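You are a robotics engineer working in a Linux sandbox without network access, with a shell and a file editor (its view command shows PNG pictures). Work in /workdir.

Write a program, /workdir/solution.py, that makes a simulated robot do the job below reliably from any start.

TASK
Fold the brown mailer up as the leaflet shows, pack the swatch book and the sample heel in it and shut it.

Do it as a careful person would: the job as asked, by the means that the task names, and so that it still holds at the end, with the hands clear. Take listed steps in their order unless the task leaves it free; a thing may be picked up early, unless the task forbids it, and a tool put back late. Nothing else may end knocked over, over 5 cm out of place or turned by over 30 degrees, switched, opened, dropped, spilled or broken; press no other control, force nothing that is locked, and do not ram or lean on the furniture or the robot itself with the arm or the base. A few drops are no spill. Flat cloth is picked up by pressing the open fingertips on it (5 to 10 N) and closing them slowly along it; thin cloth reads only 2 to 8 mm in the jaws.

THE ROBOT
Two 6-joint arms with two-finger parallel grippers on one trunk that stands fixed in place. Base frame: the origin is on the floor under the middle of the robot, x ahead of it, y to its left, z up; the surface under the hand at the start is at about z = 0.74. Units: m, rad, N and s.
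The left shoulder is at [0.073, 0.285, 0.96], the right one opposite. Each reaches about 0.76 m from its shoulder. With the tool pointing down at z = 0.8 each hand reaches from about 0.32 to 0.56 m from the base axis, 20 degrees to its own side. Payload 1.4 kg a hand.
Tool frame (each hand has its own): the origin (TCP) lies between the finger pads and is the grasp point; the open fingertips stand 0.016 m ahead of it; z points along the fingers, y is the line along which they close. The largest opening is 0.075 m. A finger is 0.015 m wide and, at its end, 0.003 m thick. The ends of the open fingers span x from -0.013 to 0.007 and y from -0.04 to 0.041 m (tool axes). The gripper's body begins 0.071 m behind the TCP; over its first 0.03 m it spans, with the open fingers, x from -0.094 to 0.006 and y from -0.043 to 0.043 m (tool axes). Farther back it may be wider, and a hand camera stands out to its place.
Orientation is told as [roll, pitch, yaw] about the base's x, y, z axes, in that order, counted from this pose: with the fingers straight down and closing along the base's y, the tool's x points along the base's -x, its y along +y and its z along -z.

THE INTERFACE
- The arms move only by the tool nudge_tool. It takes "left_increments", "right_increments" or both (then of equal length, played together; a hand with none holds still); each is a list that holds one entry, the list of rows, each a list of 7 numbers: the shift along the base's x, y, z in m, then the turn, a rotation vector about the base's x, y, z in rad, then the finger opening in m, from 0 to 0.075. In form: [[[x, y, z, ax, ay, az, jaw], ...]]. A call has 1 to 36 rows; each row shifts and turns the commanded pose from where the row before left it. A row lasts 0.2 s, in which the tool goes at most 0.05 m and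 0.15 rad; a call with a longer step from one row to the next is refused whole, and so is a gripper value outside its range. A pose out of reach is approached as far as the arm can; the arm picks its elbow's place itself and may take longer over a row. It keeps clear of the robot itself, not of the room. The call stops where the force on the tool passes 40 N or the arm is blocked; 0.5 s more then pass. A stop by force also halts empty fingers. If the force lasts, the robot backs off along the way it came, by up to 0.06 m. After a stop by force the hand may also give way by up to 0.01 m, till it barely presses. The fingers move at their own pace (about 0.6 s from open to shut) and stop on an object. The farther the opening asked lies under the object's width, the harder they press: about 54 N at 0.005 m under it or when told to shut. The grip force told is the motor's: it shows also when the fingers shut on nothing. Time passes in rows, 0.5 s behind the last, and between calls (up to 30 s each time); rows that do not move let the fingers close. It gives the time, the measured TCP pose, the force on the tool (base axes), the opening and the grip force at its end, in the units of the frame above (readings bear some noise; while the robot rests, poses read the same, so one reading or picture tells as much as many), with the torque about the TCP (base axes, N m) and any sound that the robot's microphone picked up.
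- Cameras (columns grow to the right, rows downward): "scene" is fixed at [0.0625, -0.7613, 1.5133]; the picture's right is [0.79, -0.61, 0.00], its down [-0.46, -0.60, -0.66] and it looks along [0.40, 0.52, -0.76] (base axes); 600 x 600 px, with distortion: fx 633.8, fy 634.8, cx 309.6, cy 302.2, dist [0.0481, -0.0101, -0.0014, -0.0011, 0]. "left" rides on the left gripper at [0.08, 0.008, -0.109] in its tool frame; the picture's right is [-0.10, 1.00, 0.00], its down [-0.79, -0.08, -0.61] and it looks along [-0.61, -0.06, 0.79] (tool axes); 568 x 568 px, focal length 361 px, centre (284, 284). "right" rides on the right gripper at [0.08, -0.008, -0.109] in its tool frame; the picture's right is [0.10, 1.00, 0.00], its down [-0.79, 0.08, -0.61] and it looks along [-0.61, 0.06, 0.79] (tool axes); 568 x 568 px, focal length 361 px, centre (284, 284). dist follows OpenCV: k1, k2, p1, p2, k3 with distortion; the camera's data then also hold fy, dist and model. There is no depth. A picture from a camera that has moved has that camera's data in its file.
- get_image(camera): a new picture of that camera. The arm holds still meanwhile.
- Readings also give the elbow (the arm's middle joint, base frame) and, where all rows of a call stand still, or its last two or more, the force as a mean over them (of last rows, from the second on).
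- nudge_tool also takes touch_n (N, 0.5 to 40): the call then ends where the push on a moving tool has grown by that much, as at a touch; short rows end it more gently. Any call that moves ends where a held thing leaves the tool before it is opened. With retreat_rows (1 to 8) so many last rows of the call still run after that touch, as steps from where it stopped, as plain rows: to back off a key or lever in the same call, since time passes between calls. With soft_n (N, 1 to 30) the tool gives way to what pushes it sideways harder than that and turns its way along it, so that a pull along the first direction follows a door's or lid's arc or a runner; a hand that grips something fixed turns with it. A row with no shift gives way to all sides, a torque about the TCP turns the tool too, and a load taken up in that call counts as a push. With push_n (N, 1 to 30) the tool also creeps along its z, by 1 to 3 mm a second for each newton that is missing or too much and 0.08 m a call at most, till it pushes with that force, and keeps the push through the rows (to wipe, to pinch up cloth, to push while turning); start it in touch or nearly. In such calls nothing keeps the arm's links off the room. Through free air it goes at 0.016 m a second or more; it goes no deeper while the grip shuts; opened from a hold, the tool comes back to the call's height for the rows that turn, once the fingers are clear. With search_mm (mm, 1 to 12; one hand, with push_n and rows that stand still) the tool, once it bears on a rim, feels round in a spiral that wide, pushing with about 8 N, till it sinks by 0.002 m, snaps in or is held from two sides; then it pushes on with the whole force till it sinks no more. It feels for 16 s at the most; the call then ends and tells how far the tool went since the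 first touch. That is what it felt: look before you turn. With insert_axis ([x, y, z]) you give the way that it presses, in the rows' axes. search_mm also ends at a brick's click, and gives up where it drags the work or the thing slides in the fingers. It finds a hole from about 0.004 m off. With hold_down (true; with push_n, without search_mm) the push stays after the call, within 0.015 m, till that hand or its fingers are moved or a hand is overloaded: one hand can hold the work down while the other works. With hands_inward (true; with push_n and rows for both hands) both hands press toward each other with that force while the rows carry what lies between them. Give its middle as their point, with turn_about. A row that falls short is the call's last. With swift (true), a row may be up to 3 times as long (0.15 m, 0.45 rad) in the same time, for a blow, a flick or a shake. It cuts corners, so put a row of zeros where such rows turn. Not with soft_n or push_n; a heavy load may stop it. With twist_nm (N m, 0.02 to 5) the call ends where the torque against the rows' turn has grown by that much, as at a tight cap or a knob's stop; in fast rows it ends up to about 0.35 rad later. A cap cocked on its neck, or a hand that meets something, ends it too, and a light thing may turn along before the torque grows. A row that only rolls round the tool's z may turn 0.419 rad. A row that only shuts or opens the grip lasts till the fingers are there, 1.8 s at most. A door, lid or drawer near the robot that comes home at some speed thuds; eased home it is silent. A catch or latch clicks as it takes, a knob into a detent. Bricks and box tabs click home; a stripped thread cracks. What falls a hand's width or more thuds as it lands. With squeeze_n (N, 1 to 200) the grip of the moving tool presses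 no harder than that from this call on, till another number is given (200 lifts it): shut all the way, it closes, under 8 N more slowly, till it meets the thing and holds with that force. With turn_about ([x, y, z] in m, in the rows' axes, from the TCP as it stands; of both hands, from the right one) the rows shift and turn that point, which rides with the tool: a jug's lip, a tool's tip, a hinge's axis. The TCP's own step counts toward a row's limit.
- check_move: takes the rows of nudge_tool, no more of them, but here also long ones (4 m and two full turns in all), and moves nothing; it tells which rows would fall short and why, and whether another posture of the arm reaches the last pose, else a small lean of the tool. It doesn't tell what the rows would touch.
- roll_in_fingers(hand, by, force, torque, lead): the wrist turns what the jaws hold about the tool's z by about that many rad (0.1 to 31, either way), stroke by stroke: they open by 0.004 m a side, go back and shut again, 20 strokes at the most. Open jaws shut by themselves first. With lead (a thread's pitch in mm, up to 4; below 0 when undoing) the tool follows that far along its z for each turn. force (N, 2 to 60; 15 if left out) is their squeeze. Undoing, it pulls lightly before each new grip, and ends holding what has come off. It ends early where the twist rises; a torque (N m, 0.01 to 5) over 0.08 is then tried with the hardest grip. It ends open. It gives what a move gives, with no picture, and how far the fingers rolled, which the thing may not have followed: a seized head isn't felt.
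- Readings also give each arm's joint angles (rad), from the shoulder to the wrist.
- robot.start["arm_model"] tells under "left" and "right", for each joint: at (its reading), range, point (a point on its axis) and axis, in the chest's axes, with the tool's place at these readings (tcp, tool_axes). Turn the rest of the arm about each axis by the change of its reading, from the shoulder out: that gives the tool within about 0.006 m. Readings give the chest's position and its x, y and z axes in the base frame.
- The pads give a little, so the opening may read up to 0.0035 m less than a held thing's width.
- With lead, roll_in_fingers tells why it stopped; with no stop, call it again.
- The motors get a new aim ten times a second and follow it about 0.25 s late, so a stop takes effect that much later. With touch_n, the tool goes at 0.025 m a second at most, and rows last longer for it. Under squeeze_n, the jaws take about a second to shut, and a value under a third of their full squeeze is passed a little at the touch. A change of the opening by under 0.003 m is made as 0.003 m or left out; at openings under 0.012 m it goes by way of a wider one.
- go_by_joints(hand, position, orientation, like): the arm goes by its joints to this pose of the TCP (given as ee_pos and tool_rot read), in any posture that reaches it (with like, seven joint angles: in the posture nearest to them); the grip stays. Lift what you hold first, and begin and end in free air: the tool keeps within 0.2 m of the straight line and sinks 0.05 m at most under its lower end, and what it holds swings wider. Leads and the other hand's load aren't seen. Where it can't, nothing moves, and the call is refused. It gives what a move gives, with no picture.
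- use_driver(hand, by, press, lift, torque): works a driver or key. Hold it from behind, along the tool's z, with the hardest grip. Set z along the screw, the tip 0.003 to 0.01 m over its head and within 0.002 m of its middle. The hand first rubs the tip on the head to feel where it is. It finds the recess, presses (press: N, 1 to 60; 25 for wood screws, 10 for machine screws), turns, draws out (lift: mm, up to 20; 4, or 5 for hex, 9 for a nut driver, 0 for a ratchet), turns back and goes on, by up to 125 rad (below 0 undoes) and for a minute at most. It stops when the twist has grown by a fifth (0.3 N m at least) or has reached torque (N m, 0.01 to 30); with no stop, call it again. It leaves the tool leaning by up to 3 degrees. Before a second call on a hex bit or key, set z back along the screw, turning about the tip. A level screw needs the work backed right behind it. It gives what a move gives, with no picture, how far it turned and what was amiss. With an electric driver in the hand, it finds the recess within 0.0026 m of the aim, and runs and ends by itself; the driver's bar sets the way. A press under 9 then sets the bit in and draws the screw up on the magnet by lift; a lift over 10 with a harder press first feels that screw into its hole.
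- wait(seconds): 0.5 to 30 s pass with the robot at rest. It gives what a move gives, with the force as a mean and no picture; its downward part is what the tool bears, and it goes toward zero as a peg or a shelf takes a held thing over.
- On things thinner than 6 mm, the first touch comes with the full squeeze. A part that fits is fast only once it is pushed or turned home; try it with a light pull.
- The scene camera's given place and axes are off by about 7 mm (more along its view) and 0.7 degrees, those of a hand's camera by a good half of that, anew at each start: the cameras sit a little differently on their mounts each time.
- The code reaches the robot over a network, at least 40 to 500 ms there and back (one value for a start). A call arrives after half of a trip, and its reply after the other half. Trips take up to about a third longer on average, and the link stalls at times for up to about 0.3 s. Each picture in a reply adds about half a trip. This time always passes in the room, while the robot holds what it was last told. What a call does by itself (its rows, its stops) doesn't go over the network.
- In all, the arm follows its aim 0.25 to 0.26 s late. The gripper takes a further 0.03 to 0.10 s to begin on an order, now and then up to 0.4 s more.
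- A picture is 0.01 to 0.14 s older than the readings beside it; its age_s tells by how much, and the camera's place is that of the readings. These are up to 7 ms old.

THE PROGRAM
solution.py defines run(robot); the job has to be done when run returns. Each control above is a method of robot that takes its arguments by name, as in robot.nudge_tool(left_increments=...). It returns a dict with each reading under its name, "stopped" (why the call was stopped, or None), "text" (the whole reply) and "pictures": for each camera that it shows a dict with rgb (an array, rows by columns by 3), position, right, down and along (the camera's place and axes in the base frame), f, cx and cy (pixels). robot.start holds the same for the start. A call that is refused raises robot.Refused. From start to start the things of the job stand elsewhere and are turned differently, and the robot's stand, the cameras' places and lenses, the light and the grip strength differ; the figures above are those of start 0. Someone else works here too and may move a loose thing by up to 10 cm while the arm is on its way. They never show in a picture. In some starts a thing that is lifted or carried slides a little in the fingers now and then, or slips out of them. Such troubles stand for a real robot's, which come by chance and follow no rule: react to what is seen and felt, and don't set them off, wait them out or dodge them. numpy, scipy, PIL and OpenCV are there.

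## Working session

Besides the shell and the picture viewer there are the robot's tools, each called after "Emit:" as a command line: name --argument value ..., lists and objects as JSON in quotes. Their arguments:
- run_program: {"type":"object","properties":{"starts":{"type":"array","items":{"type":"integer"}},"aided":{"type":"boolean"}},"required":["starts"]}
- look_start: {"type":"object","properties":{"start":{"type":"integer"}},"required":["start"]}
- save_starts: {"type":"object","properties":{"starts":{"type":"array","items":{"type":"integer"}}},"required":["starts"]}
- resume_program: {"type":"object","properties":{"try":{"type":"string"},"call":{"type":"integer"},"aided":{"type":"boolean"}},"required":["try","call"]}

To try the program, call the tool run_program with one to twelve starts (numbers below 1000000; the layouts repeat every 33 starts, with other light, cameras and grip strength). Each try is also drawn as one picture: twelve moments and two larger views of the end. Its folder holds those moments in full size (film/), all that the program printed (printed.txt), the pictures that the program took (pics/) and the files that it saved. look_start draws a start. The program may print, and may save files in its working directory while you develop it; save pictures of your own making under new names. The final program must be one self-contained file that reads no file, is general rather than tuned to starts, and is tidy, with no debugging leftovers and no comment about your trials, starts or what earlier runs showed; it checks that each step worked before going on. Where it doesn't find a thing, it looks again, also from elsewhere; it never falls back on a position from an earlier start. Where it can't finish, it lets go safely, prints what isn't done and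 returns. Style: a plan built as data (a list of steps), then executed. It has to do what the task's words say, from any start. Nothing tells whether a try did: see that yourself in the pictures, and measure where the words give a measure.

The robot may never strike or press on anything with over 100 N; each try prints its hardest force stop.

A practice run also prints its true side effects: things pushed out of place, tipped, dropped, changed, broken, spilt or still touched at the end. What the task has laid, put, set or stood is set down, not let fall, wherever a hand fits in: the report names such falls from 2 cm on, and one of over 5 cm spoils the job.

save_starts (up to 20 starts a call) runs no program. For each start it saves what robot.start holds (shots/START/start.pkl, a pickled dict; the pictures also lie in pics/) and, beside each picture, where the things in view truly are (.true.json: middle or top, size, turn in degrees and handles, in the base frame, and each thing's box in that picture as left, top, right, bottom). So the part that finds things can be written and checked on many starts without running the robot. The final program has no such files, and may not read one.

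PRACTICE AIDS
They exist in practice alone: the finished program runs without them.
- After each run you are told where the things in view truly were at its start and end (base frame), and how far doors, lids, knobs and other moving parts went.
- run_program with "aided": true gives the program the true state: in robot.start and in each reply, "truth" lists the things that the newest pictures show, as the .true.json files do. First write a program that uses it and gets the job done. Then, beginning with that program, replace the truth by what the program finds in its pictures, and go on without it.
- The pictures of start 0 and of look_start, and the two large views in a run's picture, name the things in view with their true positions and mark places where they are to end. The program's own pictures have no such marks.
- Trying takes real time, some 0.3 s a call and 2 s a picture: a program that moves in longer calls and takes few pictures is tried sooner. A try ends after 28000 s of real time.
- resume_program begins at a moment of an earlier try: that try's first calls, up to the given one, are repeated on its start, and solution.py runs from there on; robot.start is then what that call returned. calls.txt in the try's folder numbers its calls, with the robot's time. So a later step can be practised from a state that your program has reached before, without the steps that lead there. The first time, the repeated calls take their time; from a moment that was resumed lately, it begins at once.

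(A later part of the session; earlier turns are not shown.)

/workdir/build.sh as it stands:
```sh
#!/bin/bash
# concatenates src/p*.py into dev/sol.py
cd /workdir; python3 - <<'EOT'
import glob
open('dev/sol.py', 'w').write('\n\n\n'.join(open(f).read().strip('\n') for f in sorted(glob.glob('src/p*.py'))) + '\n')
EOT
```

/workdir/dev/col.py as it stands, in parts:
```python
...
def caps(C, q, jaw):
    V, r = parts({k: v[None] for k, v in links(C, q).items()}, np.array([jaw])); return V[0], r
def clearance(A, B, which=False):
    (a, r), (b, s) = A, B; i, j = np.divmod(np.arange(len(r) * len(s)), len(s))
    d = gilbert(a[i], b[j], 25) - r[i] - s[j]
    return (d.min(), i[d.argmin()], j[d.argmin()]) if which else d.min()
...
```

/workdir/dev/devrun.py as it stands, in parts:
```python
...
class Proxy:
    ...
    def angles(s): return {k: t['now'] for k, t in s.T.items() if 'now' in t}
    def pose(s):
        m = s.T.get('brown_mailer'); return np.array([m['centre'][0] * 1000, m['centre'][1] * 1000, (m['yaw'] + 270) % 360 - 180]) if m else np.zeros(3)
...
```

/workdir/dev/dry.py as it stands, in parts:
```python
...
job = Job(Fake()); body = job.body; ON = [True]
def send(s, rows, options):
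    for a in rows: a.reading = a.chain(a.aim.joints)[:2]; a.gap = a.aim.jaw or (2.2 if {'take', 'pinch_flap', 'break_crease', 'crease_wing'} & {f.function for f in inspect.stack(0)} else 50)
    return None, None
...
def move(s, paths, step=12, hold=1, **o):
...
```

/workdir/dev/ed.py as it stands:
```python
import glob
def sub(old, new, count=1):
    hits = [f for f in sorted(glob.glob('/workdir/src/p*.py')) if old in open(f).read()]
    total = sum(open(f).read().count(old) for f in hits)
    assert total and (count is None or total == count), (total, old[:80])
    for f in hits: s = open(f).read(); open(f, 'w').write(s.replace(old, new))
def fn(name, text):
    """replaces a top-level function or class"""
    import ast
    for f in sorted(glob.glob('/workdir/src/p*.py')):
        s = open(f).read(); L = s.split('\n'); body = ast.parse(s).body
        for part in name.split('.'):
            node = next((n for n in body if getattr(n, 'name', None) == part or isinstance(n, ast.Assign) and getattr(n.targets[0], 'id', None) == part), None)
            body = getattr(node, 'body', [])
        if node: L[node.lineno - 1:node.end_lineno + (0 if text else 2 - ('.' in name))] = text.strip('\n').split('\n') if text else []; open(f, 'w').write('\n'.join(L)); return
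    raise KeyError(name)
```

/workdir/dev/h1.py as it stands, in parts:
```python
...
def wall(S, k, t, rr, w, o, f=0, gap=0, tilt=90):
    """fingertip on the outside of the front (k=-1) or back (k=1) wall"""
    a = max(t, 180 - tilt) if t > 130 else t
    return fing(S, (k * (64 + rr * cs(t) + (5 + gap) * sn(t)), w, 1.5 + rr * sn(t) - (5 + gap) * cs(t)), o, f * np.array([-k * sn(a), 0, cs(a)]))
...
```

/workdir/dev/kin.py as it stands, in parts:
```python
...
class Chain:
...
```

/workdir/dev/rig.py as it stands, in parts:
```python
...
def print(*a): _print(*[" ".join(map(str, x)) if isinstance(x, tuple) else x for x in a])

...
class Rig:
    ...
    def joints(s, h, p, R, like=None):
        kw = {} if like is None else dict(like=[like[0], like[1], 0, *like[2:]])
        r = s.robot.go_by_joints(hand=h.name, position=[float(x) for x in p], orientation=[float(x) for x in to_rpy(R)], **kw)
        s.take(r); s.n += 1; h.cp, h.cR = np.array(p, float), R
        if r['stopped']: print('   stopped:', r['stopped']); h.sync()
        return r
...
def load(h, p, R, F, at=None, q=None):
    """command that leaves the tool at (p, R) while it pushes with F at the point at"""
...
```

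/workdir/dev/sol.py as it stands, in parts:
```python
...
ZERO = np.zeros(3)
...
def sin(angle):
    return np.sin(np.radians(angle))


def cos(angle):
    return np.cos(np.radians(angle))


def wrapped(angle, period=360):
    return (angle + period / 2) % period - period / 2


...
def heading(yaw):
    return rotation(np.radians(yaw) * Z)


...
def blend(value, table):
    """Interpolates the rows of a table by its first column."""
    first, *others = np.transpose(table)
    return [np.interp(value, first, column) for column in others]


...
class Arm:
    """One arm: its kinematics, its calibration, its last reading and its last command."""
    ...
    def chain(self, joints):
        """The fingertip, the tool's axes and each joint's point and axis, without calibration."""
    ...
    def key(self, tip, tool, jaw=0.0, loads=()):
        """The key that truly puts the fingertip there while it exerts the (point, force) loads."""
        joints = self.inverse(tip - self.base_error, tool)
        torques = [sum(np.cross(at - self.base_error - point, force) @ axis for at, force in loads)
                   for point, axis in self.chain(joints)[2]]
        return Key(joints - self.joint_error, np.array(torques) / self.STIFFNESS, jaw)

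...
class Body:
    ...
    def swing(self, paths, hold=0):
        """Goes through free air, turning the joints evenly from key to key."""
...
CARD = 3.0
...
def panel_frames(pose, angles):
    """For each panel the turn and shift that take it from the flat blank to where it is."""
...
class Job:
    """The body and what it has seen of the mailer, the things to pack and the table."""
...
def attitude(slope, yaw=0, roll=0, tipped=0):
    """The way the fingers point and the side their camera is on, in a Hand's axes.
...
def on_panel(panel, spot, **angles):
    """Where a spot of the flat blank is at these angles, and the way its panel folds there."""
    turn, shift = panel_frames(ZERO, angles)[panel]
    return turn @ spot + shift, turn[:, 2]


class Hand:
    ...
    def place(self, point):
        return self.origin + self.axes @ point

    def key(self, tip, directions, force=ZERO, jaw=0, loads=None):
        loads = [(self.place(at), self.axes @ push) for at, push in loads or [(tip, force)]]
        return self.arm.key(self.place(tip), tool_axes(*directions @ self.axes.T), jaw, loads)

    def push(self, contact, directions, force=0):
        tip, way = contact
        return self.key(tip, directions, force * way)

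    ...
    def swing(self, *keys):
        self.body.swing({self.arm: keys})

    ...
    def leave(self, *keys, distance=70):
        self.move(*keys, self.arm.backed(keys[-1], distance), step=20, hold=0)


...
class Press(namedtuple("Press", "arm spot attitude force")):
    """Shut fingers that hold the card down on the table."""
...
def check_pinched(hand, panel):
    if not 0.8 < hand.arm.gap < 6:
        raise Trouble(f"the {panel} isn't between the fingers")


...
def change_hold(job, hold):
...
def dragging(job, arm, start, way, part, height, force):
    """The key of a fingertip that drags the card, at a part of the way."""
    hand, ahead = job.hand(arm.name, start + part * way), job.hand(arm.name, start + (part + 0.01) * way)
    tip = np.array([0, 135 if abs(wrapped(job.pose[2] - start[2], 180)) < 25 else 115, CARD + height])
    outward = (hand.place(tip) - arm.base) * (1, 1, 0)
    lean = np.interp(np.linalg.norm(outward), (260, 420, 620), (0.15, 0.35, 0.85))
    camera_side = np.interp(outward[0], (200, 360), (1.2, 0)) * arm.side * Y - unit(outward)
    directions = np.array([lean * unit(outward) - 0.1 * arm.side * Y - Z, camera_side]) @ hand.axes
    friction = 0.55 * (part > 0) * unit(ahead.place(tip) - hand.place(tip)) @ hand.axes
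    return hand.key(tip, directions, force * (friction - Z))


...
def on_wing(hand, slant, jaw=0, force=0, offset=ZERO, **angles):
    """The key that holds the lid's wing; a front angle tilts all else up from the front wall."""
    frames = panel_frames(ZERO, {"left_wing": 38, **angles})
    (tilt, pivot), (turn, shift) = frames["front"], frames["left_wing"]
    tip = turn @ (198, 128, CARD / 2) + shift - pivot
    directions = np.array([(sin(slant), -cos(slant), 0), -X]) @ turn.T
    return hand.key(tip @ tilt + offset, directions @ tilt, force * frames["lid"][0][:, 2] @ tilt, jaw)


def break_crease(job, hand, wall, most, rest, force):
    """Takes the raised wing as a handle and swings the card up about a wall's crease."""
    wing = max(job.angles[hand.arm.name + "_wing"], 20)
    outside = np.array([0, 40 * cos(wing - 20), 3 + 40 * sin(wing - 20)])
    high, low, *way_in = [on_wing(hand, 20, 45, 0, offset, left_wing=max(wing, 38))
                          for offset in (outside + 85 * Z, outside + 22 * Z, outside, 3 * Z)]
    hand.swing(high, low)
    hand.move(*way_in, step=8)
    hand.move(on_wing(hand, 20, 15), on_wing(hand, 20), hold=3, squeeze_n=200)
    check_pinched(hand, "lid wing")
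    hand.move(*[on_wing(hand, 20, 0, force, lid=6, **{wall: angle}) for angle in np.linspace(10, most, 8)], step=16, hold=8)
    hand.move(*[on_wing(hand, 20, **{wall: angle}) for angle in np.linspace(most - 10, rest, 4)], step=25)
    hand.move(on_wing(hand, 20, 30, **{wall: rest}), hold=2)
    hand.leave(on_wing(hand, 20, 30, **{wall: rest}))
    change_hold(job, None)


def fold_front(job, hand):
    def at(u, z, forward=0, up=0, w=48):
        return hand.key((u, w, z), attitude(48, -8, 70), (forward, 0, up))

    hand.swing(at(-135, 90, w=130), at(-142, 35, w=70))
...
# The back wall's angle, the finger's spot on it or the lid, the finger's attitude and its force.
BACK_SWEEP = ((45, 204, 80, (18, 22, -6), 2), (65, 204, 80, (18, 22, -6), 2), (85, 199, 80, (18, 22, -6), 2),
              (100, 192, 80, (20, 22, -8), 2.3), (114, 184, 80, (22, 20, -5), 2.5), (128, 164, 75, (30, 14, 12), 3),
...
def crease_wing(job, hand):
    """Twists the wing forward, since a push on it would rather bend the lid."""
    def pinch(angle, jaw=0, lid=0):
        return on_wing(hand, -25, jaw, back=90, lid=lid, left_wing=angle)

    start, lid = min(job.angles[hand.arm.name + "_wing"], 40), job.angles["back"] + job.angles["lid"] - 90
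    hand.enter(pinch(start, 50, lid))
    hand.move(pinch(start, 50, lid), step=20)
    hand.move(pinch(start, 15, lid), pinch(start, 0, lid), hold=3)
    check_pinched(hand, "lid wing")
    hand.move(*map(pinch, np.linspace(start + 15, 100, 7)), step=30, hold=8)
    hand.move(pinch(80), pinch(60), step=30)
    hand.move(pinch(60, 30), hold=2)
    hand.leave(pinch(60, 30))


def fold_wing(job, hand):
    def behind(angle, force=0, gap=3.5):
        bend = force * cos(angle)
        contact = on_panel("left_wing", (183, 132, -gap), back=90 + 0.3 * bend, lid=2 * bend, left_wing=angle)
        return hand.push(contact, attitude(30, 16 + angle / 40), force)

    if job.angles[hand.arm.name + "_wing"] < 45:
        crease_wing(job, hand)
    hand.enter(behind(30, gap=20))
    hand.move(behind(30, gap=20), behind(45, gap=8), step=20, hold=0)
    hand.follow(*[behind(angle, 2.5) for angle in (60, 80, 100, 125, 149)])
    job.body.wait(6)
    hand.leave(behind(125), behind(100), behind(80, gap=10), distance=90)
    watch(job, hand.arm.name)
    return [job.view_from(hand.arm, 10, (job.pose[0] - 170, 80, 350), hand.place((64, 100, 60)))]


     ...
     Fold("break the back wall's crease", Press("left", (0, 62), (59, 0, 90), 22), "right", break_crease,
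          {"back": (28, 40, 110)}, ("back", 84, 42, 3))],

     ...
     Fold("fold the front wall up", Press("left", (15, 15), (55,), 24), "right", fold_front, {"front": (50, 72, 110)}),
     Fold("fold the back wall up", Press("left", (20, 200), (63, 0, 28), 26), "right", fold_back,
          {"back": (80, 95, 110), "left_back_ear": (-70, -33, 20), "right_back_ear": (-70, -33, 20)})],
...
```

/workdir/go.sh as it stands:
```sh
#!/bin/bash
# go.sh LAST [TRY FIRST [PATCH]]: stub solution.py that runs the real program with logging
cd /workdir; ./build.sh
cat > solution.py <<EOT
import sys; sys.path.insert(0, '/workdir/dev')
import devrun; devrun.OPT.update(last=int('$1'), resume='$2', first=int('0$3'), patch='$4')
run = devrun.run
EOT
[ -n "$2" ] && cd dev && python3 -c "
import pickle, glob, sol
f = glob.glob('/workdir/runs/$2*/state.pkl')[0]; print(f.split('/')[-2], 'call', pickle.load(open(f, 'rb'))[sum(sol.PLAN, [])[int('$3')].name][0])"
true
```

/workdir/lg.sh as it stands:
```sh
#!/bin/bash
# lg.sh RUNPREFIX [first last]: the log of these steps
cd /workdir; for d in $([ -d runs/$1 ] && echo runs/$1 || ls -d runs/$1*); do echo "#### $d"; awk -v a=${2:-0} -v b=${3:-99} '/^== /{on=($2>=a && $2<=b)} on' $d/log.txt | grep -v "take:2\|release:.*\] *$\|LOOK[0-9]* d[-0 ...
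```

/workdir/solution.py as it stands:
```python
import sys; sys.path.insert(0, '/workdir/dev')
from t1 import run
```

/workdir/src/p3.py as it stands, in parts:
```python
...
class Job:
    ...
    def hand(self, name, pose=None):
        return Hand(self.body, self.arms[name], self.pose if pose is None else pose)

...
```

```bash
cd /workdir/dev; python3 - <<'EOT'
from ed import *
fn('break_crease', '''
def break_crease(job, hand, wall, most, rest, force):
    """Takes the raised wing as a handle and swings the card up about a wall's crease."""
    def at(angle, jaw=0, force=0, offset=ZERO, **angles):
        slant, wing = blend(angle, ((0, -20, 38), (80, -39, 25)))
        return on_wing(hand, slant, jaw, force, offset, **{wall: angle, "left_wing": wing, **angles})

    wing = max(job.angles[hand.arm.name + "_wing"], 20)
    outside = np.array([0, 40 * cos(wing - 20), 3 + 40 * sin(wing - 20)])
    high, low, *way_in = [at(0, 45, 0, offset, left_wing=max(wing, 38))
                          for offset in (outside + 85 * Z, outside + 22 * Z, outside, 3 * Z)]
    hand.swing(high, low)
    hand.move(*way_in, step=8)
    hand.move(at(0, 15), at(0), hold=3, squeeze_n=200)
    check_pinched(hand, "lid wing")
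    hand.move(*[at(angle, 0, force, lid=6) for angle in np.linspace(10, most, 8)], step=16, hold=8)
    hand.move(*map(at, np.linspace(most - 10, rest, 4)), step=25)
    hand.move(at(rest, 30), hold=2)
    hand.leave(at(rest, 30))
    change_hold(job, None)
''')
sub('frames = panel_frames(ZERO, {"left_wing": 38, **angles})', 'frames = panel_frames(ZERO, angles)')
sub('("back", 84, 42, 3)', '("back", 78, 38, 3)')
sub('on_wing(hand, -25, jaw', 'on_wing(hand, -35, jaw')
sub('min(job.angles[hand.arm.name + "_wing"], 40)', 'np.clip(job.angles[hand.arm.name + "_wing"], 5, 40)')
sub('(job.pose[0] - 170, 80, 350), hand.place((64, 100, 60))', '(job.pose[0] - 200, 80, 265), hand.place((64, 100, 100))')
EOT
cd ..; ./build.sh; cd dev; cat dry.py; timeout 500 python3 dry.py 5 4 9
```

```text
"""dry run of the real program: python3 dry.py START [first last]"""
import sys, pickle, json, inspect
import numpy as np, sol, col, blank, kin
from sol import *
np.set_printoptions(precision=2, suppress=True, linewidth=180)
n = int(sys.argv[1]); lo, hi = (int(x) for x in (sys.argv[2:4] or (0, 99)))
st = pickle.load(open(f'/workdir/shots/{n}/start.pkl', 'rb')); T = {}
for c in ('scene', 'left', 'right'):
    for t in json.load(open(f'/workdir/shots/{n}/pics/000_{c}.true.json'))['things']: T[t['name']] = t
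CH = {k: kin.Chain(st['arm_model'][k], np.array([0, 0, .96])) for k in ('left', 'right')}
class Fake:
    start = st
    class Refused(Exception): pass
job = Job(Fake()); body = job.body; ON = [True]
def send(s, rows, options):
    for a in rows: a.reading = a.chain(a.aim.joints)[:2]; a.gap = a.aim.jaw or (2.2 if {'take', 'pinch_flap', 'break_crease', 'crease_wing'} & {f.function for f in inspect.stack(0)} else 50)
    return None, None
Body.allows = lambda s, a, k: a.leeway(k) > .1; Body.send = send; Body.wait = lambda s, t: None
def look(s, expected=(), *more): s.angles.update(expected); s.pose = s.holder.pose if isinstance(s.hold, Grip) else s.pose; return 0
Job.look = look; Job.view = lambda s, c: None
def fsurvey(job):
    m = T['brown mailer']; job.pose = np.array([*np.multiply(m['centre'][:2], 1000), m['yaw'] + 90]); job.free[:] = True
    stand_aside(job, *job.arms); watch(job, *job.arms); stand_aside(job, 'right')
    for name, arm in job.arms.items():
        [job.view_from(arm, *view, placed((60, 0, 0), job.pose)) for view in BLANK_VIEWS]; table_views(job, arm); stand_aside(job, name)
    watch(job, *job.arms)
    for th in (BOOK, HEEL): job.places[th] = np.array([*np.multiply(T[th.name]['centre'][:2], 1000), (T[th.name]['yaw'] + 90) % 180 - 90])
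def ffind(job, thing, views):
    if inspect.stack()[1].function != 'pick_up': job.places[thing] = np.array(LAST[0])
LAST = [None]; _open = open_a_little
def fopen(hand, key):
    tip, tool, _ = hand.arm.chain(key.joints); LAST[0] = (*tip[:2], np.degrees(np.arctan2(-tool[1, 0], -tool[0, 0]))); return _open(hand, key)
sol.open_a_little = fopen; sol.find = ffind
SHORT = {v.replace(' wall', '').replace('lid wing', 'wing').replace('tuck ', '').replace(' ', '_'): k for k, v in blank.NAMES.items()}
def tcp(arm, q): tip, tool, _ = arm.chain(q); return (tip - 16 * tool[:, 2]) / 1000 + (0, 0, .74), tool
def trunk(a, q):
    tip, R, H = a.chain(q); c, m = tip + R @ (95, 8, -136), tip + R @ (-94, 0, -100)
    return min(max(c[0] - 175, c[2] - 138), max(m[0] - 175, m[2] - 150), max(H[4][0][0] - 200, H[4][0][2] - 290)) / 1000
_move = Body.move
def move(s, paths, step=12, hold=1, **o):
    out = {}; worst = 1; tr = 1; N = max(map(len, paths.values())); s.heard = 'click'
    cur = {a: (a.inverse(*a.command), getattr(a, 'nom', a.inverse(*a.command))) for a in s.arms.values()}
    for i in range(N if ON[0] else 0):
        for part in ((1,) if step > 40 else (.5, 1)):
            C = []
            for a in s.arms.values():
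                q, qn, jaw = *cur[a], a.aim.jaw
                if a in paths:
                    k = paths[a][min(i, len(paths[a]) - 1)]; q, qn, jaw = q + part * (k.joints + k.push - q), qn + part * (k.joints - qn), k.jaw
                    if part == 1: cur[a] = q, qn
                    m = np.minimum(q - a.RANGE[0], a.RANGE[1] - q); m[4] -= .2; m[2] = min(m[2], qn[2] - .4)
                    if m.min() < 0: key = f'{a.name[0]} J{m.argmin() + 1}'; out[key] = min(out.get(key, 0), round(float(m.min()), 2))
                    if job.pose is not None:
                        class S: O = np.array([*job.pose[:2] / 1000, .74]); M = heading(job.pose[2]) * (1, a.side, 1); h = type('H', (), dict(side=a.side, chain=CH[a.name]))
                        for nm, d in blank.gaps(S, (*tcp(a, qn), jaw / 1000), {SHORT[k]: v for k, v in job.angles.items() if k in SHORT}, 10, fingers=step > 40).items(): key = a.name[0] + ' ' + nm; out[key] = min(d, out.get(key, 99))
                C.append(col.caps(CH[a.name], CH[a.name].ik(*tcp(a, q))[0], jaw / 1000)); tr = min(tr, trunk(a, q))
            worst = min(worst, col.clearance(*C))
    for a in paths: a.nom = paths[a][-1].joints
    if worst < .02: out['ARMS'] = round(worst * 1000)
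    if tr < .01: out['TRUNK'] = round(tr * 1000)
    if out:
        f = [f for f in inspect.stack()[1:] if f.function not in ('move', 'swing', 'enter', 'leave', 'follow')][0]
        print('   ', f.function, f.lineno, 'swing' * (step > 40), ' '.join(f'{k}={v}' for k, v in out.items()))
    _move(s, paths, step, hold, **o)
Body.move = move
PLAN = sum(PLAN, []); PLAN[0] = PLAN[0]._replace(action=fsurvey)
for i, step in enumerate(PLAN[:hi + 1]):
    ON[0] = i >= lo
    if ON[0]: print(i, step.name)
    if 'fold the right lid' in step.name: job.angles['right_wing'] = -10
    if not step.done(job) or isinstance(step, Fold): step.do(job)
    if 'nearer' in step.name: job.pose = job.holder.pose
    if 'left back ear' in step.name: job.angles['back'] = 76
    if 'front wall up' in step.name and len(sys.argv) > 4: job.pose = job.pose + (20, 10, 5); print('extra slide'); PLAN[7].do(job)
4 pry the right lid wing up
    pry_up 1064  ARMS=13
    pry_up 1066  ARMS=18
5 break the front wall's crease
6 break the back wall's crease
7 turn the mailer square to the robot
    slide 1042  r body:wingR=-1 r body:lid=8
    slide 1043  r body:lid=8 r body:wingR=-1
8 fold the front wall up
    take 788  l body:back=7 l body:lid=9 l body:bearL=8 l body:wingL=7
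9 fold the back wall up
    release 792  l body:back=7 l body:lid=9 l body:bearL=8 l body:wingL=7
    fold_back 1132  r body:wingR=6
```

```bash
cd /workdir/dev; python3 - <<'EOT'
from ed import *
sub('''    tip = np.array([0, 135 if abs(wrapped(job.pose[2] - start[2], 180)) < 25 else 115, CARD + height])
''', '''    askew = abs(wrapped(job.pose[2] - start[2], 180)) > 25
    tip = np.array([-15 if job.angles["back"] > 20 else 0, 115 if askew else 135, CARD + height])
''')
EOT
cd ..; ./go.sh 9 094_start0 9 fine; cd dev; timeout 500 python3 dry.py 5 7 27; cd ..; ./lg.sh 094_start0 9 9 | head -30
```

```text
094_start0 call 180
7 turn the mailer square to the robot
    slide 1043  r body:wingR=2
    slide 1044  r body:wingR=2
8 fold the front wall up
    take 788  l body:back=7 l body:lid=9 l body:bearL=8 l body:wingL=7
9 fold the back wall up
    release 792  l body:back=7 l body:lid=9 l body:bearL=8 l body:wingL=7
    fold_back 1133  r body:wingR=6
10 turn the right front ear in
    fold_ear 1158  r body:wingR=-1 r motor:wingR=7
    fold_ear 1160  r body:wingR=-1 r motor:wingR=9
11 turn the right back ear in
    fold_ear 1158  r body:wingR=-1 r cam:front=9
    fold_ear 1160  r body:wingR=0
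12 turn the left front ear in
    fold_ear 1158  l body:wingL=2
    fold_ear 1160  l body:wingL=2
13 turn the left back ear in
    fold_ear 1158  l body:wingL=3 l cam:front=9
    fold_ear 1160  l body:wingL=7
14 set the back wall upright
15 pry the left inner wall up
    take 815  r j5:lid=3 r j5:flap=2
    take 816  r j5:lid=3 r j5:flap=2
    pry_up 1067  l body:wingL=8
16 roll the left side wall over
    roll_side_wall 1242  l body:fearL=2 l arm:front=7 ARMS=15
    roll_side_wall 1243  l body:fearL=2 l arm:front=7 l arm:fearL=8 ARMS=16
    roll_side_wall 1245  l body:fearL=2 l arm:front=7 l arm:fearL=8
    roll_side_wall 1246  l body:fearL=2 l arm:front=7 l arm:fearL=8
    roll_side_wall 1247  l body:fearL=2 l arm:front=7 l arm:fearL=8
    roll_side_wall 1251  l body:fearL=2
17 bend the right lid wing back
18 pry the right inner wall up
    pry_up 1067  r body:wingR=9
19 roll the right side wall over
    roll_side_wall 1242  r body:fearR=2 r arm:front=7 ARMS=13
    roll_side_wall 1243  r body:fearR=2 r arm:front=7 r arm:fearR=8 ARMS=13
    roll_side_wall 1245  r body:fearR=2 r arm:front=7 r arm:fearR=8
    roll_side_wall 1246  r body:fearR=2 r arm:front=7 r arm:fearR=8
    roll_side_wall 1247  r body:fearR=2 r arm:front=7 r arm:fearR=8
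    roll_side_wall 1251  r body:fearR=2
20 pack the sample heel
21 pack the swatch book
22 fold the tuck flap
23 fold the right lid wing
    fold_wing 1321  r body:wingR=7
24 fold the left lid wing
    fold_wing 1321  l body:wingL=4
25 draw the mailer nearer
26 tuck the wings and the flap in
    take 1347  l body:back=3 l body:lid=3 l body:bearL=4 l body:wingL=3 l body:outerL=5 l body:topL=8 l body:innerL=9
27 press the lid shut
    release 1351  l body:back=3 l body:lid=3 l body:bearL=4 l body:outerL=5 l body:topL=8 l body:innerL=9 l body:wingL=3
#### runs/094_start0
== 9 fold the back wall up (#180, 400 s)
 #186 take:3 l[19,204,-3 e-1,4,-6] 
 #191 fold_back:7 r[-28,76,6 e-57,24,-25 r6,12,0] back=25
 #192 fold_back:9 r[-28,76,6 e-57,24,-25 r7,12,0] 
 #193 fold_back:9 r[-28,76,6 e-57,24,-25 r7,12,0] 
 #194 fold_back:9 r[-28,76,6 e-57,24,-25 r7,12,0] 
 #195 fold_back:10 r[100,200,136 e0,0,-2] 
 #198 LOOK19 d-10,-6,0 back=24(25) lbe=2(-0) rbe=1(-0) 
  MISS 9 fold the back wall up
== 9 fold the back wall up (#198, 464 s)
 #201 fold_back:6 lid=-1
 #203 fold_back:7 r[-28,77,6 e-57,25,-26 r7,12,0] 
 #204 fold_back:9 r[-29,77,6 e-57,25,-26 r7,12,0] 
 #205 fold_back:9 r[-29,77,6 e-57,25,-26 r7,12,0] 
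 #206 fold_back:9 r[-29,77,6 e-57,25,-26 r7,12,0] 
 #207 fold_back:10 r[97,202,139 e-2,2,2] 
 #210 LOOK21 d-11,-5,0 back=25(26) lbe=2(-0) rbe=1(-0) 
  MISS 9 fold the back wall up
== 9 fold the back wall up (#210, 516 s)
 #215 fold_back:7 r[-27,75,6 e-56,23,-25 r6,12,0] 
 #216 fold_back:9 r[-28,75,6 e-56,23,-25 r6,12,0] 
 #217 fold_back:9 r[-28,75,6 e-56,23,-25 r6,12,0] Fl0,0,23=23 
 #218 fold_back:9 r[-28,75,6 e-56,23,-25 r6,12,0] 
 #219 fold_back:10 r[98,202,136 e-1,2,-1] 
 #222 LOOK23 d-11,-5,0 back=25(26) lfe=5(-1) lbe=2(-0) rbe=0(-1) 
  MISS 9 fold the back wall up
== 9 fold the back wall up (#222, 568 s)
 #224 LOOK24 d-11,-5,0 lfe=5(-1) 
 #227 fold_back:7 r[-28,77,6 e-57,25,-25 r6,12,0] 
```

Emit:
resume_program --try "094_start0" --call 180 --aided true

```text
start 0: the program ran to its end; ended at 495 s after 42 calls; force stops 1, the hardest at 40 N; side effects: none; picture: runs/096_start0/film.png
truly, at the start (base frame, m): brown mailer middle [0.33, -0.109, 0.741], turned -84.0 degrees; swatch book middle [0.415, 0.182, 0.748], turned -70.0 degrees; brown mailer inside top [0.334, -0.109, 0.743], turned -84.0 degrees; sample heel middle [0.379, -0.516, 0.748], turned 25.0 degrees; brown mailer left outer wall middle [0.315, 0.025, 0.741], turned to 0.0 degrees (shut 90.0, open 0.0); brown mailer left wall top middle [0.311, 0.059, 0.741], turned to 0.0 degrees (shut 90.0, open 0.0); brown mailer left front ear middle [0.222, 0.008, 0.741], turned to -0.0 degrees (shut 90.0, open 0.0); brown mailer left inner wall middle [0.307, 0.094, 0.741], turned to 0.0 degrees (shut 90.0, open 0.0); brown mailer left back ear middle [0.409, 0.029, 0.741], turned to 0.0 degrees (shut 90.0, open 0.0); brown mailer front wall middle [0.235, -0.12,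 0.741], turned to 0.0 degrees (shut 90.0, open 0.0); brown mailer right wall top middle [0.349, -0.278, 0.741], turned to 0.0 degrees (shut 90.0, open 0.0); brown mailer right inner wall middle [0.353, -0.312, 0.741], turned to 0.0 degrees (shut 90.0, open 0.0); brown mailer back wall middle [0.425, -0.099, 0.741], turned to -0.0 degrees (shut 90.0, open 0.0); brown mailer right outer wall middle [0.345, -0.243, 0.741], turned to 0.0 degrees (shut 90.0, open 0.0); brown mailer right front ear middle [0.251, -0.248, 0.741], turned to -0.0 degrees (shut 90.0, open 0.0); brown mailer right back ear middle [0.438, -0.227, 0.741], turned to 0.0 degrees (shut 90.0, open 0.0)
truly, at the end (base frame, m): brown mailer middle [0.404, 0.004, 0.742], turned -94.0 degrees; swatch book middle [0.404, 0.356, 0.748], turned 20.0 degrees; brown mailer inside top [0.408, 0.004, 0.743], turned -94.0 degrees; sample heel middle [0.379, -0.516, 0.748], turned 25.0 degrees; brown mailer left front ear middle [0.341, 0.137, 0.77], turned to -1.1 degrees (shut 90.0, open 0.0); brown mailer left inner wall middle [0.419, 0.207, 0.742], turned to 0.2 degrees (shut 90.0, open 0.0); brown mailer right inner wall middle [0.389, -0.2, 0.742], turned to -0.3 degrees (shut 90.0, open 0.0); brown mailer left wall top middle [0.417, 0.173, 0.742], turned to -0.3 degrees (shut 90.0, open 0.0); brown mailer right wall top middle [0.392, -0.166, 0.742], turned to -0.2 degrees (shut 90.0, open 0.0); brown mailer right front ear middle [0.322, -0.119, 0.77], turned to -1.2 degrees (shut 90.0, open 0.0); brown mailer left outer wall middle [0.414, 0.139, 0.742], turned to 0.0 degrees (shut 90.0, open 0.0); brown mailer right outer wall middle [0.394, -0.131, 0.742], turned to 0.3 degrees (shut 90.0, open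 0.0); brown mailer right back ear middle [0.486, -0.131, 0.755], turned to -0.2 degrees (shut 90.0, open 0.0); brown mailer right lid wing middle [0.57, -0.122, 0.804], turned to 22.2 degrees (shut 90.0, open 0.0); brown mailer left back ear middle [0.505, 0.125, 0.755], turned to 0.0 degrees (shut 90.0, open 0.0); brown mailer left lid wing middle [0.591, 0.106, 0.795], turned to -1.3 degrees (shut 90.0, open 0.0)
truly, parts that move: brown mailer left outer wall turns from 90 (shut) to 0 (open) degrees: 0 at the start, 0 to 3 on the way, 0 at the end; brown mailer left wall top turns from 90 (shut) to 0 (open) degrees: 0 at the start, -0.3 to 4.6 on the way, -0.3 at the end; brown mailer left front ear turns from 90 (shut) to 0 (open) degrees: -0 at the start, -3.8 to 0.3 on the way, -1.1 at the end; brown mailer left inner wall turns from 90 (shut) to 0 (open) degrees: 0 at the start, 0 to 5 on the way, 0.2 at the end; brown mailer left back ear turns from 90 (shut) to 0 (open) degrees: 0 at the start, 0 to 0.1 on the way, 0 at the end; brown mailer front wall turns from 90 (shut) to 0 (open) degrees: 0 at the start, 0 to 136.5 on the way, 74.5 at the end; brown mailer right wall top turns from 90 (shut) to 0 (open) degrees: 0 at the start, -0.2 to 0.2 on the way, -0.2 at the end; brown mailer right inner wall turns from 90 (shut) to 0 (open) degrees: 0 at the start, -0.3 to 0 on the way, -0.3 at the end
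  MISS 9 fold the back wall up
FAILED fold the back wall up it didn't come out right
END #222 back=26 front=74 rw=22
```

```bash
cd /workdir; ./lg.sh 096_start0 9 9 | head -30; ./lg.sh 094_start0 6 8 | cut -c1-150
```

```text
#### runs/096_start0
== 9 fold the back wall up (#180, 0 s)
 #181 release:1 l[13,16,1 e-2,2,-2] front=75 back=30 rw=22 @404,4,-4 book=404,356,748,20,0 heel=379,-516,748,25,0
 #189 take:3 l[21,202,4 e1,2,1] 
 #190 take:3 l[20,201,0 e0,1,-3] 
 #191 take:3 l[20,202,-3 e0,2,-6] Fl1,0,24=23 
 #195 fold_back:7 r[200,82,41 e1,2,4] 
 #196 fold_back:7 r[163,79,100 e-3,-1,3] lo=2 lt=2 back=43 rw=27 TILT5
 #197 fold_back:7 r[125,81,125 e-3,1,-1] li=2 back=59 lid=2 TILT6
 #198 fold_back:7 r[81,83,131 e0,3,-4] lt=5 li=5 back=52 rw=23 @405,7,-4 TILT12
 #199 fold_back:7 r[35,80,122 e-12,0,-6] lo=-0 lt=-0 li=0 back=25 @404,4,-4
 #200 fold_back:7 r[7,80,106 e-13,0,-8 r0,3,-1] 
 #201 fold_back:7 r[-13,78,71 e-19,3,-12 r1,5,-1] 
 #202 fold_back:7 r[-17,73,38 e-32,11,-17 r3,7,-1] 
 #203 fold_back:7 r[-22,73,11 e-53,21,-24 r5,11,0] 
 #204 fold_back:7 r[-28,75,6 e-56,23,-25 r7,12,0] 
 #205 fold_back:9 r[-28,76,6 e-57,24,-26 r7,12,0] 
 #206 fold_back:9 r[-28,76,6 e-57,24,-26 r7,12,0] 
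 #207 fold_back:9 r[-28,76,6 e-57,24,-26 r7,12,0] 
 #208 fold_back:10 r[11,60,23 e-20,8,-13 r2,4,0] 
 #209 fold_back:10 r[4,66,47 e-12,4,-8] 
 #210 fold_back:10 r[0,75,79 e-7,0,-5] 
 #211 fold_back:10 r[16,78,111 e-4,-2,-2] 
 #212 fold_back:10 r[41,81,128 e-6,1,-1] 
 #213 fold_back:10 r[94,79,139 e0,-1,1] lid=-1
 #214 fold_back:10 r[99,201,138 e0,1,1] 
 #217 LOOK2 d-10,-6,0 back=25(25) lbe=-12(0) rbe=2(-0) 
  MISS 9 fold the back wall up
FAILED fold the back wall up it didn't come out right
END #222 back=26 front=74 rw=22
#### runs/094_start0
== 6 break the back wall's crease (#118, 260 s)
 #123 take:3 l[-2,61,2 e-2,-1,-1] Fl1,0,22=22 
 #127 reach_under_wing:3 r[201,131,4 e-2,1,-2] 
 #128 break_back_crease:2 r[205,89,43 e8,9,-2] back=13 rw=40 lid=8 @388,-12,-22
 #129 break_back_crease:4 r[86,89,128 e11,9,-13 r2,1,3] back=75 rw=28 lid=5 lw=-3 @380,-3,-27
 #130 break_back_crease:5 r[183,190,69 e-1,0,-5] back=32 ro=0 rw=23 lid=0
 #133 LOOK10 d-10,-6,0 back=31(32) 
== 7 turn the mailer square to the robot (#133, 297 s)
  STOP stopped in row 5 (left hand): the force on the tool passed its limit at 40 N 
 #137 slide:11 l[-29,129,7 e2,-2,4] r[32,131,5 e1,-1,2] lo=-0
  TROUBLE stopped in row 5 (left hand): the force on the tool passed its limit at 40 N 
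  MISS 7 turn the mailer square to the robot
== 7 turn the mailer square to the robot (#150, 332 s)
 #152 slide:11 l[-34,129,3 e-3,-3,0] r[30,132,3 e-2,1,0] 
 #153 slide:12 l[-68,116,2 e-1,-5,-1] r[100,90,3 e-18,15,0 r4,4,0] back=30 @398,2,-8
 #154 slide:13 l[-72,121,89 e-5,0,-4] r[116,77,89 e-3,2,-4] 
 #160 slide:11 l[-11,132,3 e-2,-2,0] r[7,136,3 e-2,1,0] 
 #161 slide:12 l[-22,130,1 e-4,-5,-2] r[24,134,3 e-16,6,0 r1,3,0] @404,4,-5
 #162 slide:13 l[-19,137,87 e-2,1,-6] r[39,130,90 e-1,1,-3] 
== 8 fold the front wall up (#166, 369 s)
 #171 take:3 l[11,17,-2 e-4,2,-5] 
 #175 fold_front:5 r[-144,49,9 e-1,1,1] 
 #176 fold_front:6 r[-32,47,36 e3,-1,4] lfe=-4 front=136 rfe=-4
 #177 fold_front:8 r[-105,100,98 e0,0,-2] Fl1,2,25=25 lfe=-1 front=75 rfe=-1
 #180 LOOK16 d-9,-6,0 front=75(75) 
```

```bash
cd /workdir
cd dev; cat t4.py | head -40; sed -n '/^def gaps/,/^def /p' blank.py
```

```text
import pickle, numpy as np, sol
from sol import *
class F: start = pickle.load(open('/workdir/shots/4/start.pkl', 'rb'))
job = Job(F)
for s0, s1 in ((-20, -20), (-20, -35), (-20, -50), (-35, -50)):
    for wall, most, force, wing in (('front', 62, 2, 25), ('back', 76, 3, 25)):
        out = []
        for x in (315, 345, 385, 440):
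            h = job.hand('right', (x, -10, -30)); K = [on_wing(h, s0 + (s1 - s0) * a / 76, 0, force, lid=6, left_wing=38 + (wing - 38) * a / most, **{wall: a}) for a in np.linspace(0, most, 7)]
            Q = np.array([k.joints + k.push for k in K]); M = np.minimum(Q - Arm.RANGE[0] - (0, 0, .36, 0, 0, 0), Arm.RANGE[1] - Q).min(0) - (0, 0, 0, 0, .2, 0)
            out.append('J%d %.2f j5x %d' % (M.argmin() + 1, M.min(), min(h.arm.chain(q)[2][4][0][0] for q in Q)))
        print((s0, s1), wall, *out, sep=' | ')
h = job.hand('right', (465, 0, 0))
for spin in (10, 60, 100): print(spin, [round(float(h.arm.leeway(h.arm.view_key(np.array([x, -80, z]), h.place((64, 100, tz)), (-cos(spin), -sin(spin), 0)))), 2) for x, z, tz in ((295, 300, 100), (295, 350, 0), (260, 260, 100), (295, 350, 140))])
for r in ('094_start23', '094_start18', '094_start0'):
    j = pickle.loads(list(pickle.load(open(f'/workdir/runs/{r}/state.pkl', 'rb')).values())[3][2]); print(r, roomy_pose(j, (385, -10, -30)), end=' '); j.angles['back'] = 35; print(roomy_pose(j, (400, 0, 0)), 'free to', [10 * np.flatnonzero(j.free[:, y])[-1] for y in (65, 75, 85)])
def gaps(S, pose, A, limit=15, skip=(), fingers=True):
    """distances (mm) under limit between gripper parts at an unloaded pose and panels / table"""
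    p, R, jaw = getattr(pose, 'nom', pose); M = S.M @ np.diag([1, S.h.side, 1]); Rm = M.T @ R; pm = M.T @ (p - S.O) * 1000
    K = col.links(S.h.chain, S.h.chain.ik(p, R)[0]); c5 = p + R @ (-.044, 0, -.1663); a5 = K['a5'] * np.sign(K['a5'] @ np.cross(K['n'], K['W'] - c5)) * np.sign(K['n'][1])
    G = {k: v @ Rm.T + pm for k, v in gripper(jaw * 1000, R.T @ a5).items() if fingers or k[0] != 'f'}; B = polys(A)
    box = lambda a, b: np.maximum(a.min(0) - b.max(0), b.min(0) - a.max(0)).max()
    pairs = [(a, b) for a in G for b in B if b not in skip and box(G[a], B[b]) < limit + 2]; pad = lambda v: v[np.arange(12) % len(v)]
    d = col.gilbert(np.array([G[a] for a, b in pairs]), np.array([pad(B[b]) for a, b in pairs]), 60) - 1.5 if pairs else []
    out = {}
    for (a, b), x in zip(pairs, d):
        k = (a[0] if a[0] == 'f' else a) + ':' + b
        if x < min(limit, out.get(k, 99)): out[k] = round(x)
    for a in ('body', 'motor', 'cam', 'j5'):
        if G[a][:, 2].min() < limit: out[a + ':table'] = round(G[a][:, 2].min())
    return out
NAMES = dict(front='front wall', back='back wall', lid='lid', flap='tuck flap')
for n, w in (('L', 'left '), ('R', 'right ')):
    NAMES.update({'fear' + n: w + 'front ear', 'bear' + n: w + 'back ear', 'outer' + n: w + 'outer wall', 'top' + n: w + 'wall top', 'inner' + n: w + 'inner wall', 'wing' + n: w + 'lid wing'})
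def touch(S, pose, A, name):
```

```bash
cd /workdir/dev; cat > scan.py <<'EOT'
"""helpers for attitude scans: margin(hand,key), gaps(hand,key,angles)"""
import pickle, numpy as np, sol, blank, kin, col
from sol import *
np.set_printoptions(precision=2, suppress=True, linewidth=180)
class F: start = pickle.load(open('/workdir/shots/4/start.pkl', 'rb'))
job = Job(F); CH = {k: kin.Chain(F.start['arm_model'][k], np.array([0, 0, .96])) for k in ('left', 'right')}
SHORT = {v.replace(' wall', '').replace('lid wing', 'wing').replace('tuck ', '').replace(' ', '_'): k for k, v in blank.NAMES.items()}
def tcp(arm, q): tip, tool, _ = arm.chain(q); return (tip - 16 * tool[:, 2]) / 1000 + (0, 0, .74), tool
def margin(k):
    q = k.joints + k.push; m = np.minimum(q - Arm.RANGE[0], Arm.RANGE[1] - q); m[4] -= .1; m[2] = min(m[2], k.joints[2] - .4); return 'J%d %.2f' % (m.argmin() + 1, m.min())
def gaps(h, k, angles, limit=10, fingers=False):
    a = h.arm
    class S: O = np.array([*h.pose[:2] / 1000, .74]); M = heading(h.pose[2]) * (1, a.side, 1); h = type('H', (), dict(side=a.side, chain=CH[a.name]))
    return ' '.join(f'{n}={d}' for n, d in blank.gaps(S, (*tcp(a, k.joints), k.jaw / 1000), {SHORT[n]: v for n, v in angles.items() if n in SHORT}, limit, fingers=fingers).items())
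def arms(kl, kr): return round(1000 * col.clearance(*[col.caps(CH[a.name], CH[a.name].ik(*tcp(a, k.joints + k.push))[0], k.jaw / 1000) for a, k in zip(job.arms.values(), (kl, kr))]))
EOT
python3 - <<'EOT'
from scan import *
for ang in (45, 65, 85, 100):
  for att in ((18, 22, -6), (18, 10, -6), (20, 0, -6), (25, -8, -6), (25, 0, -25)):
    out = []
    for x in (400, 440):
        h = job.hand('right', (x, 0, 0)); c = on_panel('back', (204, 72, -3.5), back=ang); k = h.push(c, attitude(*att), 2); out.append(margin(k))
    print(ang, att, out, 'wedge %.0f' % np.degrees(np.arcsin(-attitude(*att)[0] @ c[1])), gaps(h, k, dict(back=ang, right_wing=25, front=75)))
h = job.hand('left', (400, 0, 0))
for spot, att in (((20, 200), (63, 0, 28)), ((-20, 160), (63, 0, 28)), ((-20, 160), (55, 0, 20)), ((-20, 160), (50, 0, 0)), ((-20, 160), (50, 20, 0)), ((-35, 160), (50, 0, 20))):
    k = Press('left', spot, att, 22).key(h); print(spot, att, margin(k), [gaps(h, k, dict(back=b, front=75), 12, True).replace('f:', '') .replace('outerL', 'o').replace('topL', 't').replace('innerL', 'i') for b in (100, 120, 140, 155)])
EOT
```

```text
Traceback (most recent call last):
  File "<stdin>", line 7, in <module>
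  File "/workdir/dev/scan.py", line 13, in gaps
    class S: O = np.array([*h.pose[:2] / 1000, .74]); M = heading(h.pose[2]) * (1, a.side, 1); h = type('H', (), dict(side=a.side, chain=CH[a.name]))
  File "/workdir/dev/scan.py", line 13, in S
    class S: O = np.array([*h.pose[:2] / 1000, .74]); M = heading(h.pose[2]) * (1, a.side, 1); h = type('H', (), dict(side=a.side, chain=CH[a.name]))
                            ^
NameError: name 'h' is not defined
```

```bash
cd /workdir/dev; sed -i 's/    a = h.arm$/    a, P = h.arm, h.pose/; s/\*h.pose\[:2\]/*P[:2]/; s/heading(h.pose\[2\])/heading(P[2])/' scan.py
python3 - <<'EOT'
from scan import *
for ang in (45, 65, 85, 100):
  for att in ((18, 22, -6), (18, 10, -6), (20, 0, -6), (25, -8, -6), (25, 0, -25)):
    out = []
    for x in (400, 440):
        h = job.hand('right', (x, 0, 0)); c = on_panel('back', (204, 72, -3.5), back=ang); k = h.push(c, attitude(*att), 2); out.append(margin(k))
    print(ang, att, *out, 'wedge %.0f' % np.degrees(np.arcsin(-attitude(*att)[0] @ c[1])), gaps(h, k, dict(back=ang, right_wing=25, front=75)))
h = job.hand('left', (400, 0, 0))
for spot, att in (((20, 200), (63, 0, 28)), ((-20, 160), (63, 0, 28)), ((-20, 160), (55, 0, 20)), ((-20, 160), (50, 0, 0)), ((-20, 160), (50, 20, 0)), ((-35, 160), (50, 0, 20))):
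    k = Press('left', spot, att, 22).key(h); print(spot, att, margin(k), [' '.join(g for g in gaps(h, k, dict(back=b, front=75), 15, True).split() if g[:4] not in ('f:ou', 'f:to', 'f:in')) for b in (100, 120, 140, 155)])
EOT
```

```text
45 (18, 22, -6) J5 0.40 J5 0.39 wedge 28 
45 (18, 10, -6) J5 0.24 J5 0.23 wedge 20 body:wingR=10
45 (20, 0, -6) J3 0.04 J3 -0.06 wedge 14 
45 (25, -8, -6) J3 -0.06 J3 -0.06 wedge 12 body:wingR=6
45 (25, 0, -25) J3 0.04 J3 -0.06 wedge 17 
65 (18, 22, -6) J5 0.41 J5 0.40 wedge 27 body:wingR=10
65 (18, 10, -6) J5 0.24 J5 0.24 wedge 16 body:wingR=9
65 (20, 0, -6) J5 0.20 J3 -0.06 wedge 8 
65 (25, -8, -6) J3 -0.06 J3 -0.06 wedge 4 
65 (25, 0, -25) J5 0.29 J3 -0.06 wedge 10 
85 (18, 22, -6) J5 0.42 J5 0.41 wedge 22 body:wingR=9
85 (18, 10, -6) J5 0.26 J5 0.25 wedge 11 
85 (20, 0, -6) J5 0.21 J5 0.21 wedge 2 
85 (25, -8, -6) J5 0.29 J3 -0.06 wedge -5 
85 (25, 0, -25) J5 0.30 J5 0.30 wedge 2 
100 (18, 22, -6) J5 0.44 J5 0.42 wedge 17 body:wingR=9
100 (18, 10, -6) J5 0.27 J5 0.26 wedge 6 
100 (20, 0, -6) J5 0.22 J5 0.22 wedge -3 
100 (25, -8, -6) J5 0.30 J5 0.30 wedge -11 
100 (25, 0, -25) J5 0.31 J5 0.31 wedge -4 
(20, 200) (63, 0, 28) J4 1.00 ['', '', '', '']
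(-20, 160) (63, 0, 28) J3 1.06 ['f:wingL=-1 body:wingL=-1 motor:wingL=7', 'f:wingL=8 body:wingL=0', '', '']
(-20, 160) (55, 0, 20) J5 1.02 ['body:wingL=6', '', '', '']
(-20, 160) (50, 0, 0) J5 0.97 ['', '', '', '']
(-20, 160) (50, 20, 0) J3 0.77 ['', '', '', '']
(-35, 160) (50, 0, 20) J5 0.95 ['body:wingL=14', '', '', '']
```

```bash
cd /workdir/dev; python3 - <<'EOT'
from ed import *
fn('BACK_SWEEP', '''
BACK_SWEEP = ((45, 208, 76, (18, 16, -6), 2), (65, 204, 72, (18, 8, -6), 2), (85, 199, 70, (18, 5, -6), 2),
              (100, 192, 70, (20, 8, -8), 2.3), (114, 184, 72, (22, 12, -5), 2.5), (128, 164, 70, (30, 12, 12), 3),
              (136, 136, 62, (42, 0, 45), 5), (140, 111, 52, (52, -12, 80), 8), (146, 110, 52, (52, -12, 80), 12))
''')
sub('Press("left", (20, 200), (63, 0, 28), 26)', 'Press("left", (-15, 156), (50, 5), 24)')
EOT
cd ..; ./go.sh 9 094_start0 9 fine; cd dev; timeout 500 python3 dry.py 5 9 9
```

```text
094_start0 call 180
9 fold the back wall up
    release 792  l body:back=7 l body:lid=9 l body:bearL=8 l body:wingL=7
    fold_back 1133  r body:wingR=6
```

Emit:
resume_program --try "094_start0" --call 180 --aided true

```text
start 0: the program ran to its end; ended at 482 s after 37 calls; force stops 0; side effects: mailer left side is still touched; picture: runs/097_start0/film.png
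truly, at the start (base frame, m): brown mailer middle [0.33, -0.109, 0.741], turned -84.0 degrees; swatch book middle [0.415, 0.182, 0.748], turned -70.0 degrees; brown mailer inside top [0.334, -0.109, 0.743], turned -84.0 degrees; sample heel middle [0.379, -0.516, 0.748], turned 25.0 degrees; brown mailer left outer wall middle [0.315, 0.025, 0.741], turned to 0.0 degrees (shut 90.0, open 0.0); brown mailer left wall top middle [0.311, 0.059, 0.741], turned to 0.0 degrees (shut 90.0, open 0.0); brown mailer left front ear middle [0.222, 0.008, 0.741], turned to -0.0 degrees (shut 90.0, open 0.0); brown mailer left inner wall middle [0.307, 0.094, 0.741], turned to 0.0 degrees (shut 90.0, open 0.0); brown mailer left back ear middle [0.409, 0.029, 0.741], turned to 0.0 degrees (shut 90.0, open 0.0); brown mailer front wall middle [0.235, -0.12, 0.741], turned to 0.0 degrees (shut 90.0, open 0.0); brown mailer right wall top middle [0.349, -0.278, 0.741], turned to 0.0 degrees (shut 90.0, open 0.0); brown mailer right inner wall middle [0.353, -0.312, 0.741], turned to 0.0 degrees (shut 90.0, open 0.0); brown mailer back wall middle [0.425, -0.099, 0.741], turned to -0.0 degrees (shut 90.0, open 0.0); brown mailer right outer wall middle [0.345, -0.243, 0.741], turned to 0.0 degrees (shut 90.0, open 0.0); brown mailer right front ear middle [0.251, -0.248, 0.741], turned to -0.0 degrees (shut 90.0, open 0.0); brown mailer right back ear middle [0.438, -0.227, 0.741], turned to 0.0 degrees (shut 90.0, open 0.0)
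truly, at the end (base frame, m): brown mailer middle [0.404, 0.004, 0.742], turned -94.0 degrees; swatch book middle [0.404, 0.356, 0.748], turned 20.0 degrees; brown mailer inside top [0.408, 0.003, 0.743], turned -94.0 degrees; sample heel middle [0.379, -0.516, 0.748], turned 25.0 degrees; brown mailer left wall top middle [0.417, 0.173, 0.741], turned to 0.4 degrees (shut 90.0, open 0.0); brown mailer left outer wall middle [0.414, 0.138, 0.741], turned to -0.0 degrees (shut 90.0, open 0.0); brown mailer left inner wall middle [0.419, 0.207, 0.742], turned to -0.0 degrees (shut 90.0, open 0.0); brown mailer left front ear middle [0.336, 0.138, 0.768], turned to -1.0 degrees (shut 90.0, open 0.0); brown mailer left back ear middle [0.491, 0.12, 0.774], turned to -37.2 degrees (shut 90.0, open 0.0); brown mailer left lid wing middle [0.46, 0.115, 0.867], turned to -1.3 degrees (shut 90.0, open 0.0); brown mailer right lid wing middle [0.436, -0.113, 0.866], turned to 17.1 degrees (shut 90.0, open 0.0); brown mailer front wall middle [0.327, 0.01, 0.77], turned to 64.2 degrees (shut 90.0, open 0.0); brown mailer back wall middle [0.464, -0.001, 0.773], turned to 97.3 degrees (shut 90.0, open 0.0); brown mailer lid middle [0.451, 0.0, 0.866], turned to 0.5 degrees (shut 90.0, open 0.0); brown mailer tuck flap middle [0.439, 0.001, 0.955], turned to 0.2 degrees (shut 90.0, open 0.0); brown mailer right inner wall middle [0.389, -0.2, 0.742], turned to -0.0 degrees (shut 90.0, open 0.0)
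truly, parts that move: brown mailer left outer wall turns from 90 (shut) to 0 (open) degrees: 0 at the start, 0 to 2 on the way, -0 at the end; brown mailer left wall top turns from 90 (shut) to 0 (open) degrees: 0 at the start, 0 to 0.4 on the way, 0.4 at the end; brown mailer left front ear turns from 90 (shut) to 0 (open) degrees: -0 at the start, -1.1 to -0 on the way, -1 at the end; brown mailer left inner wall turns from 90 (shut) to 0 (open) degrees: 0 at the start, 0 to 0 on the way, -0 at the end; brown mailer left back ear turns from 90 (shut) to 0 (open) degrees: 0 at the start, -68.2 to 0.1 on the way, -37.2 at the end; brown mailer front wall turns from 90 (shut) to 0 (open) degrees: 0 at the start, 0 to 74.8 on the way, 64.2 at the end; brown mailer right wall top turns from 90 (shut) to 0 (open) degrees: 0 at the start, 0 to 0.2 on the way, 0.2 at the end; brown mailer right inner wall turns from 90 (shut) to 0 (open) degrees: 0 at the start, 0 to 0 on the way, -0 at the end
END #217 back=97 front=64 lbe=-37 rbe=-37 rw=17
```

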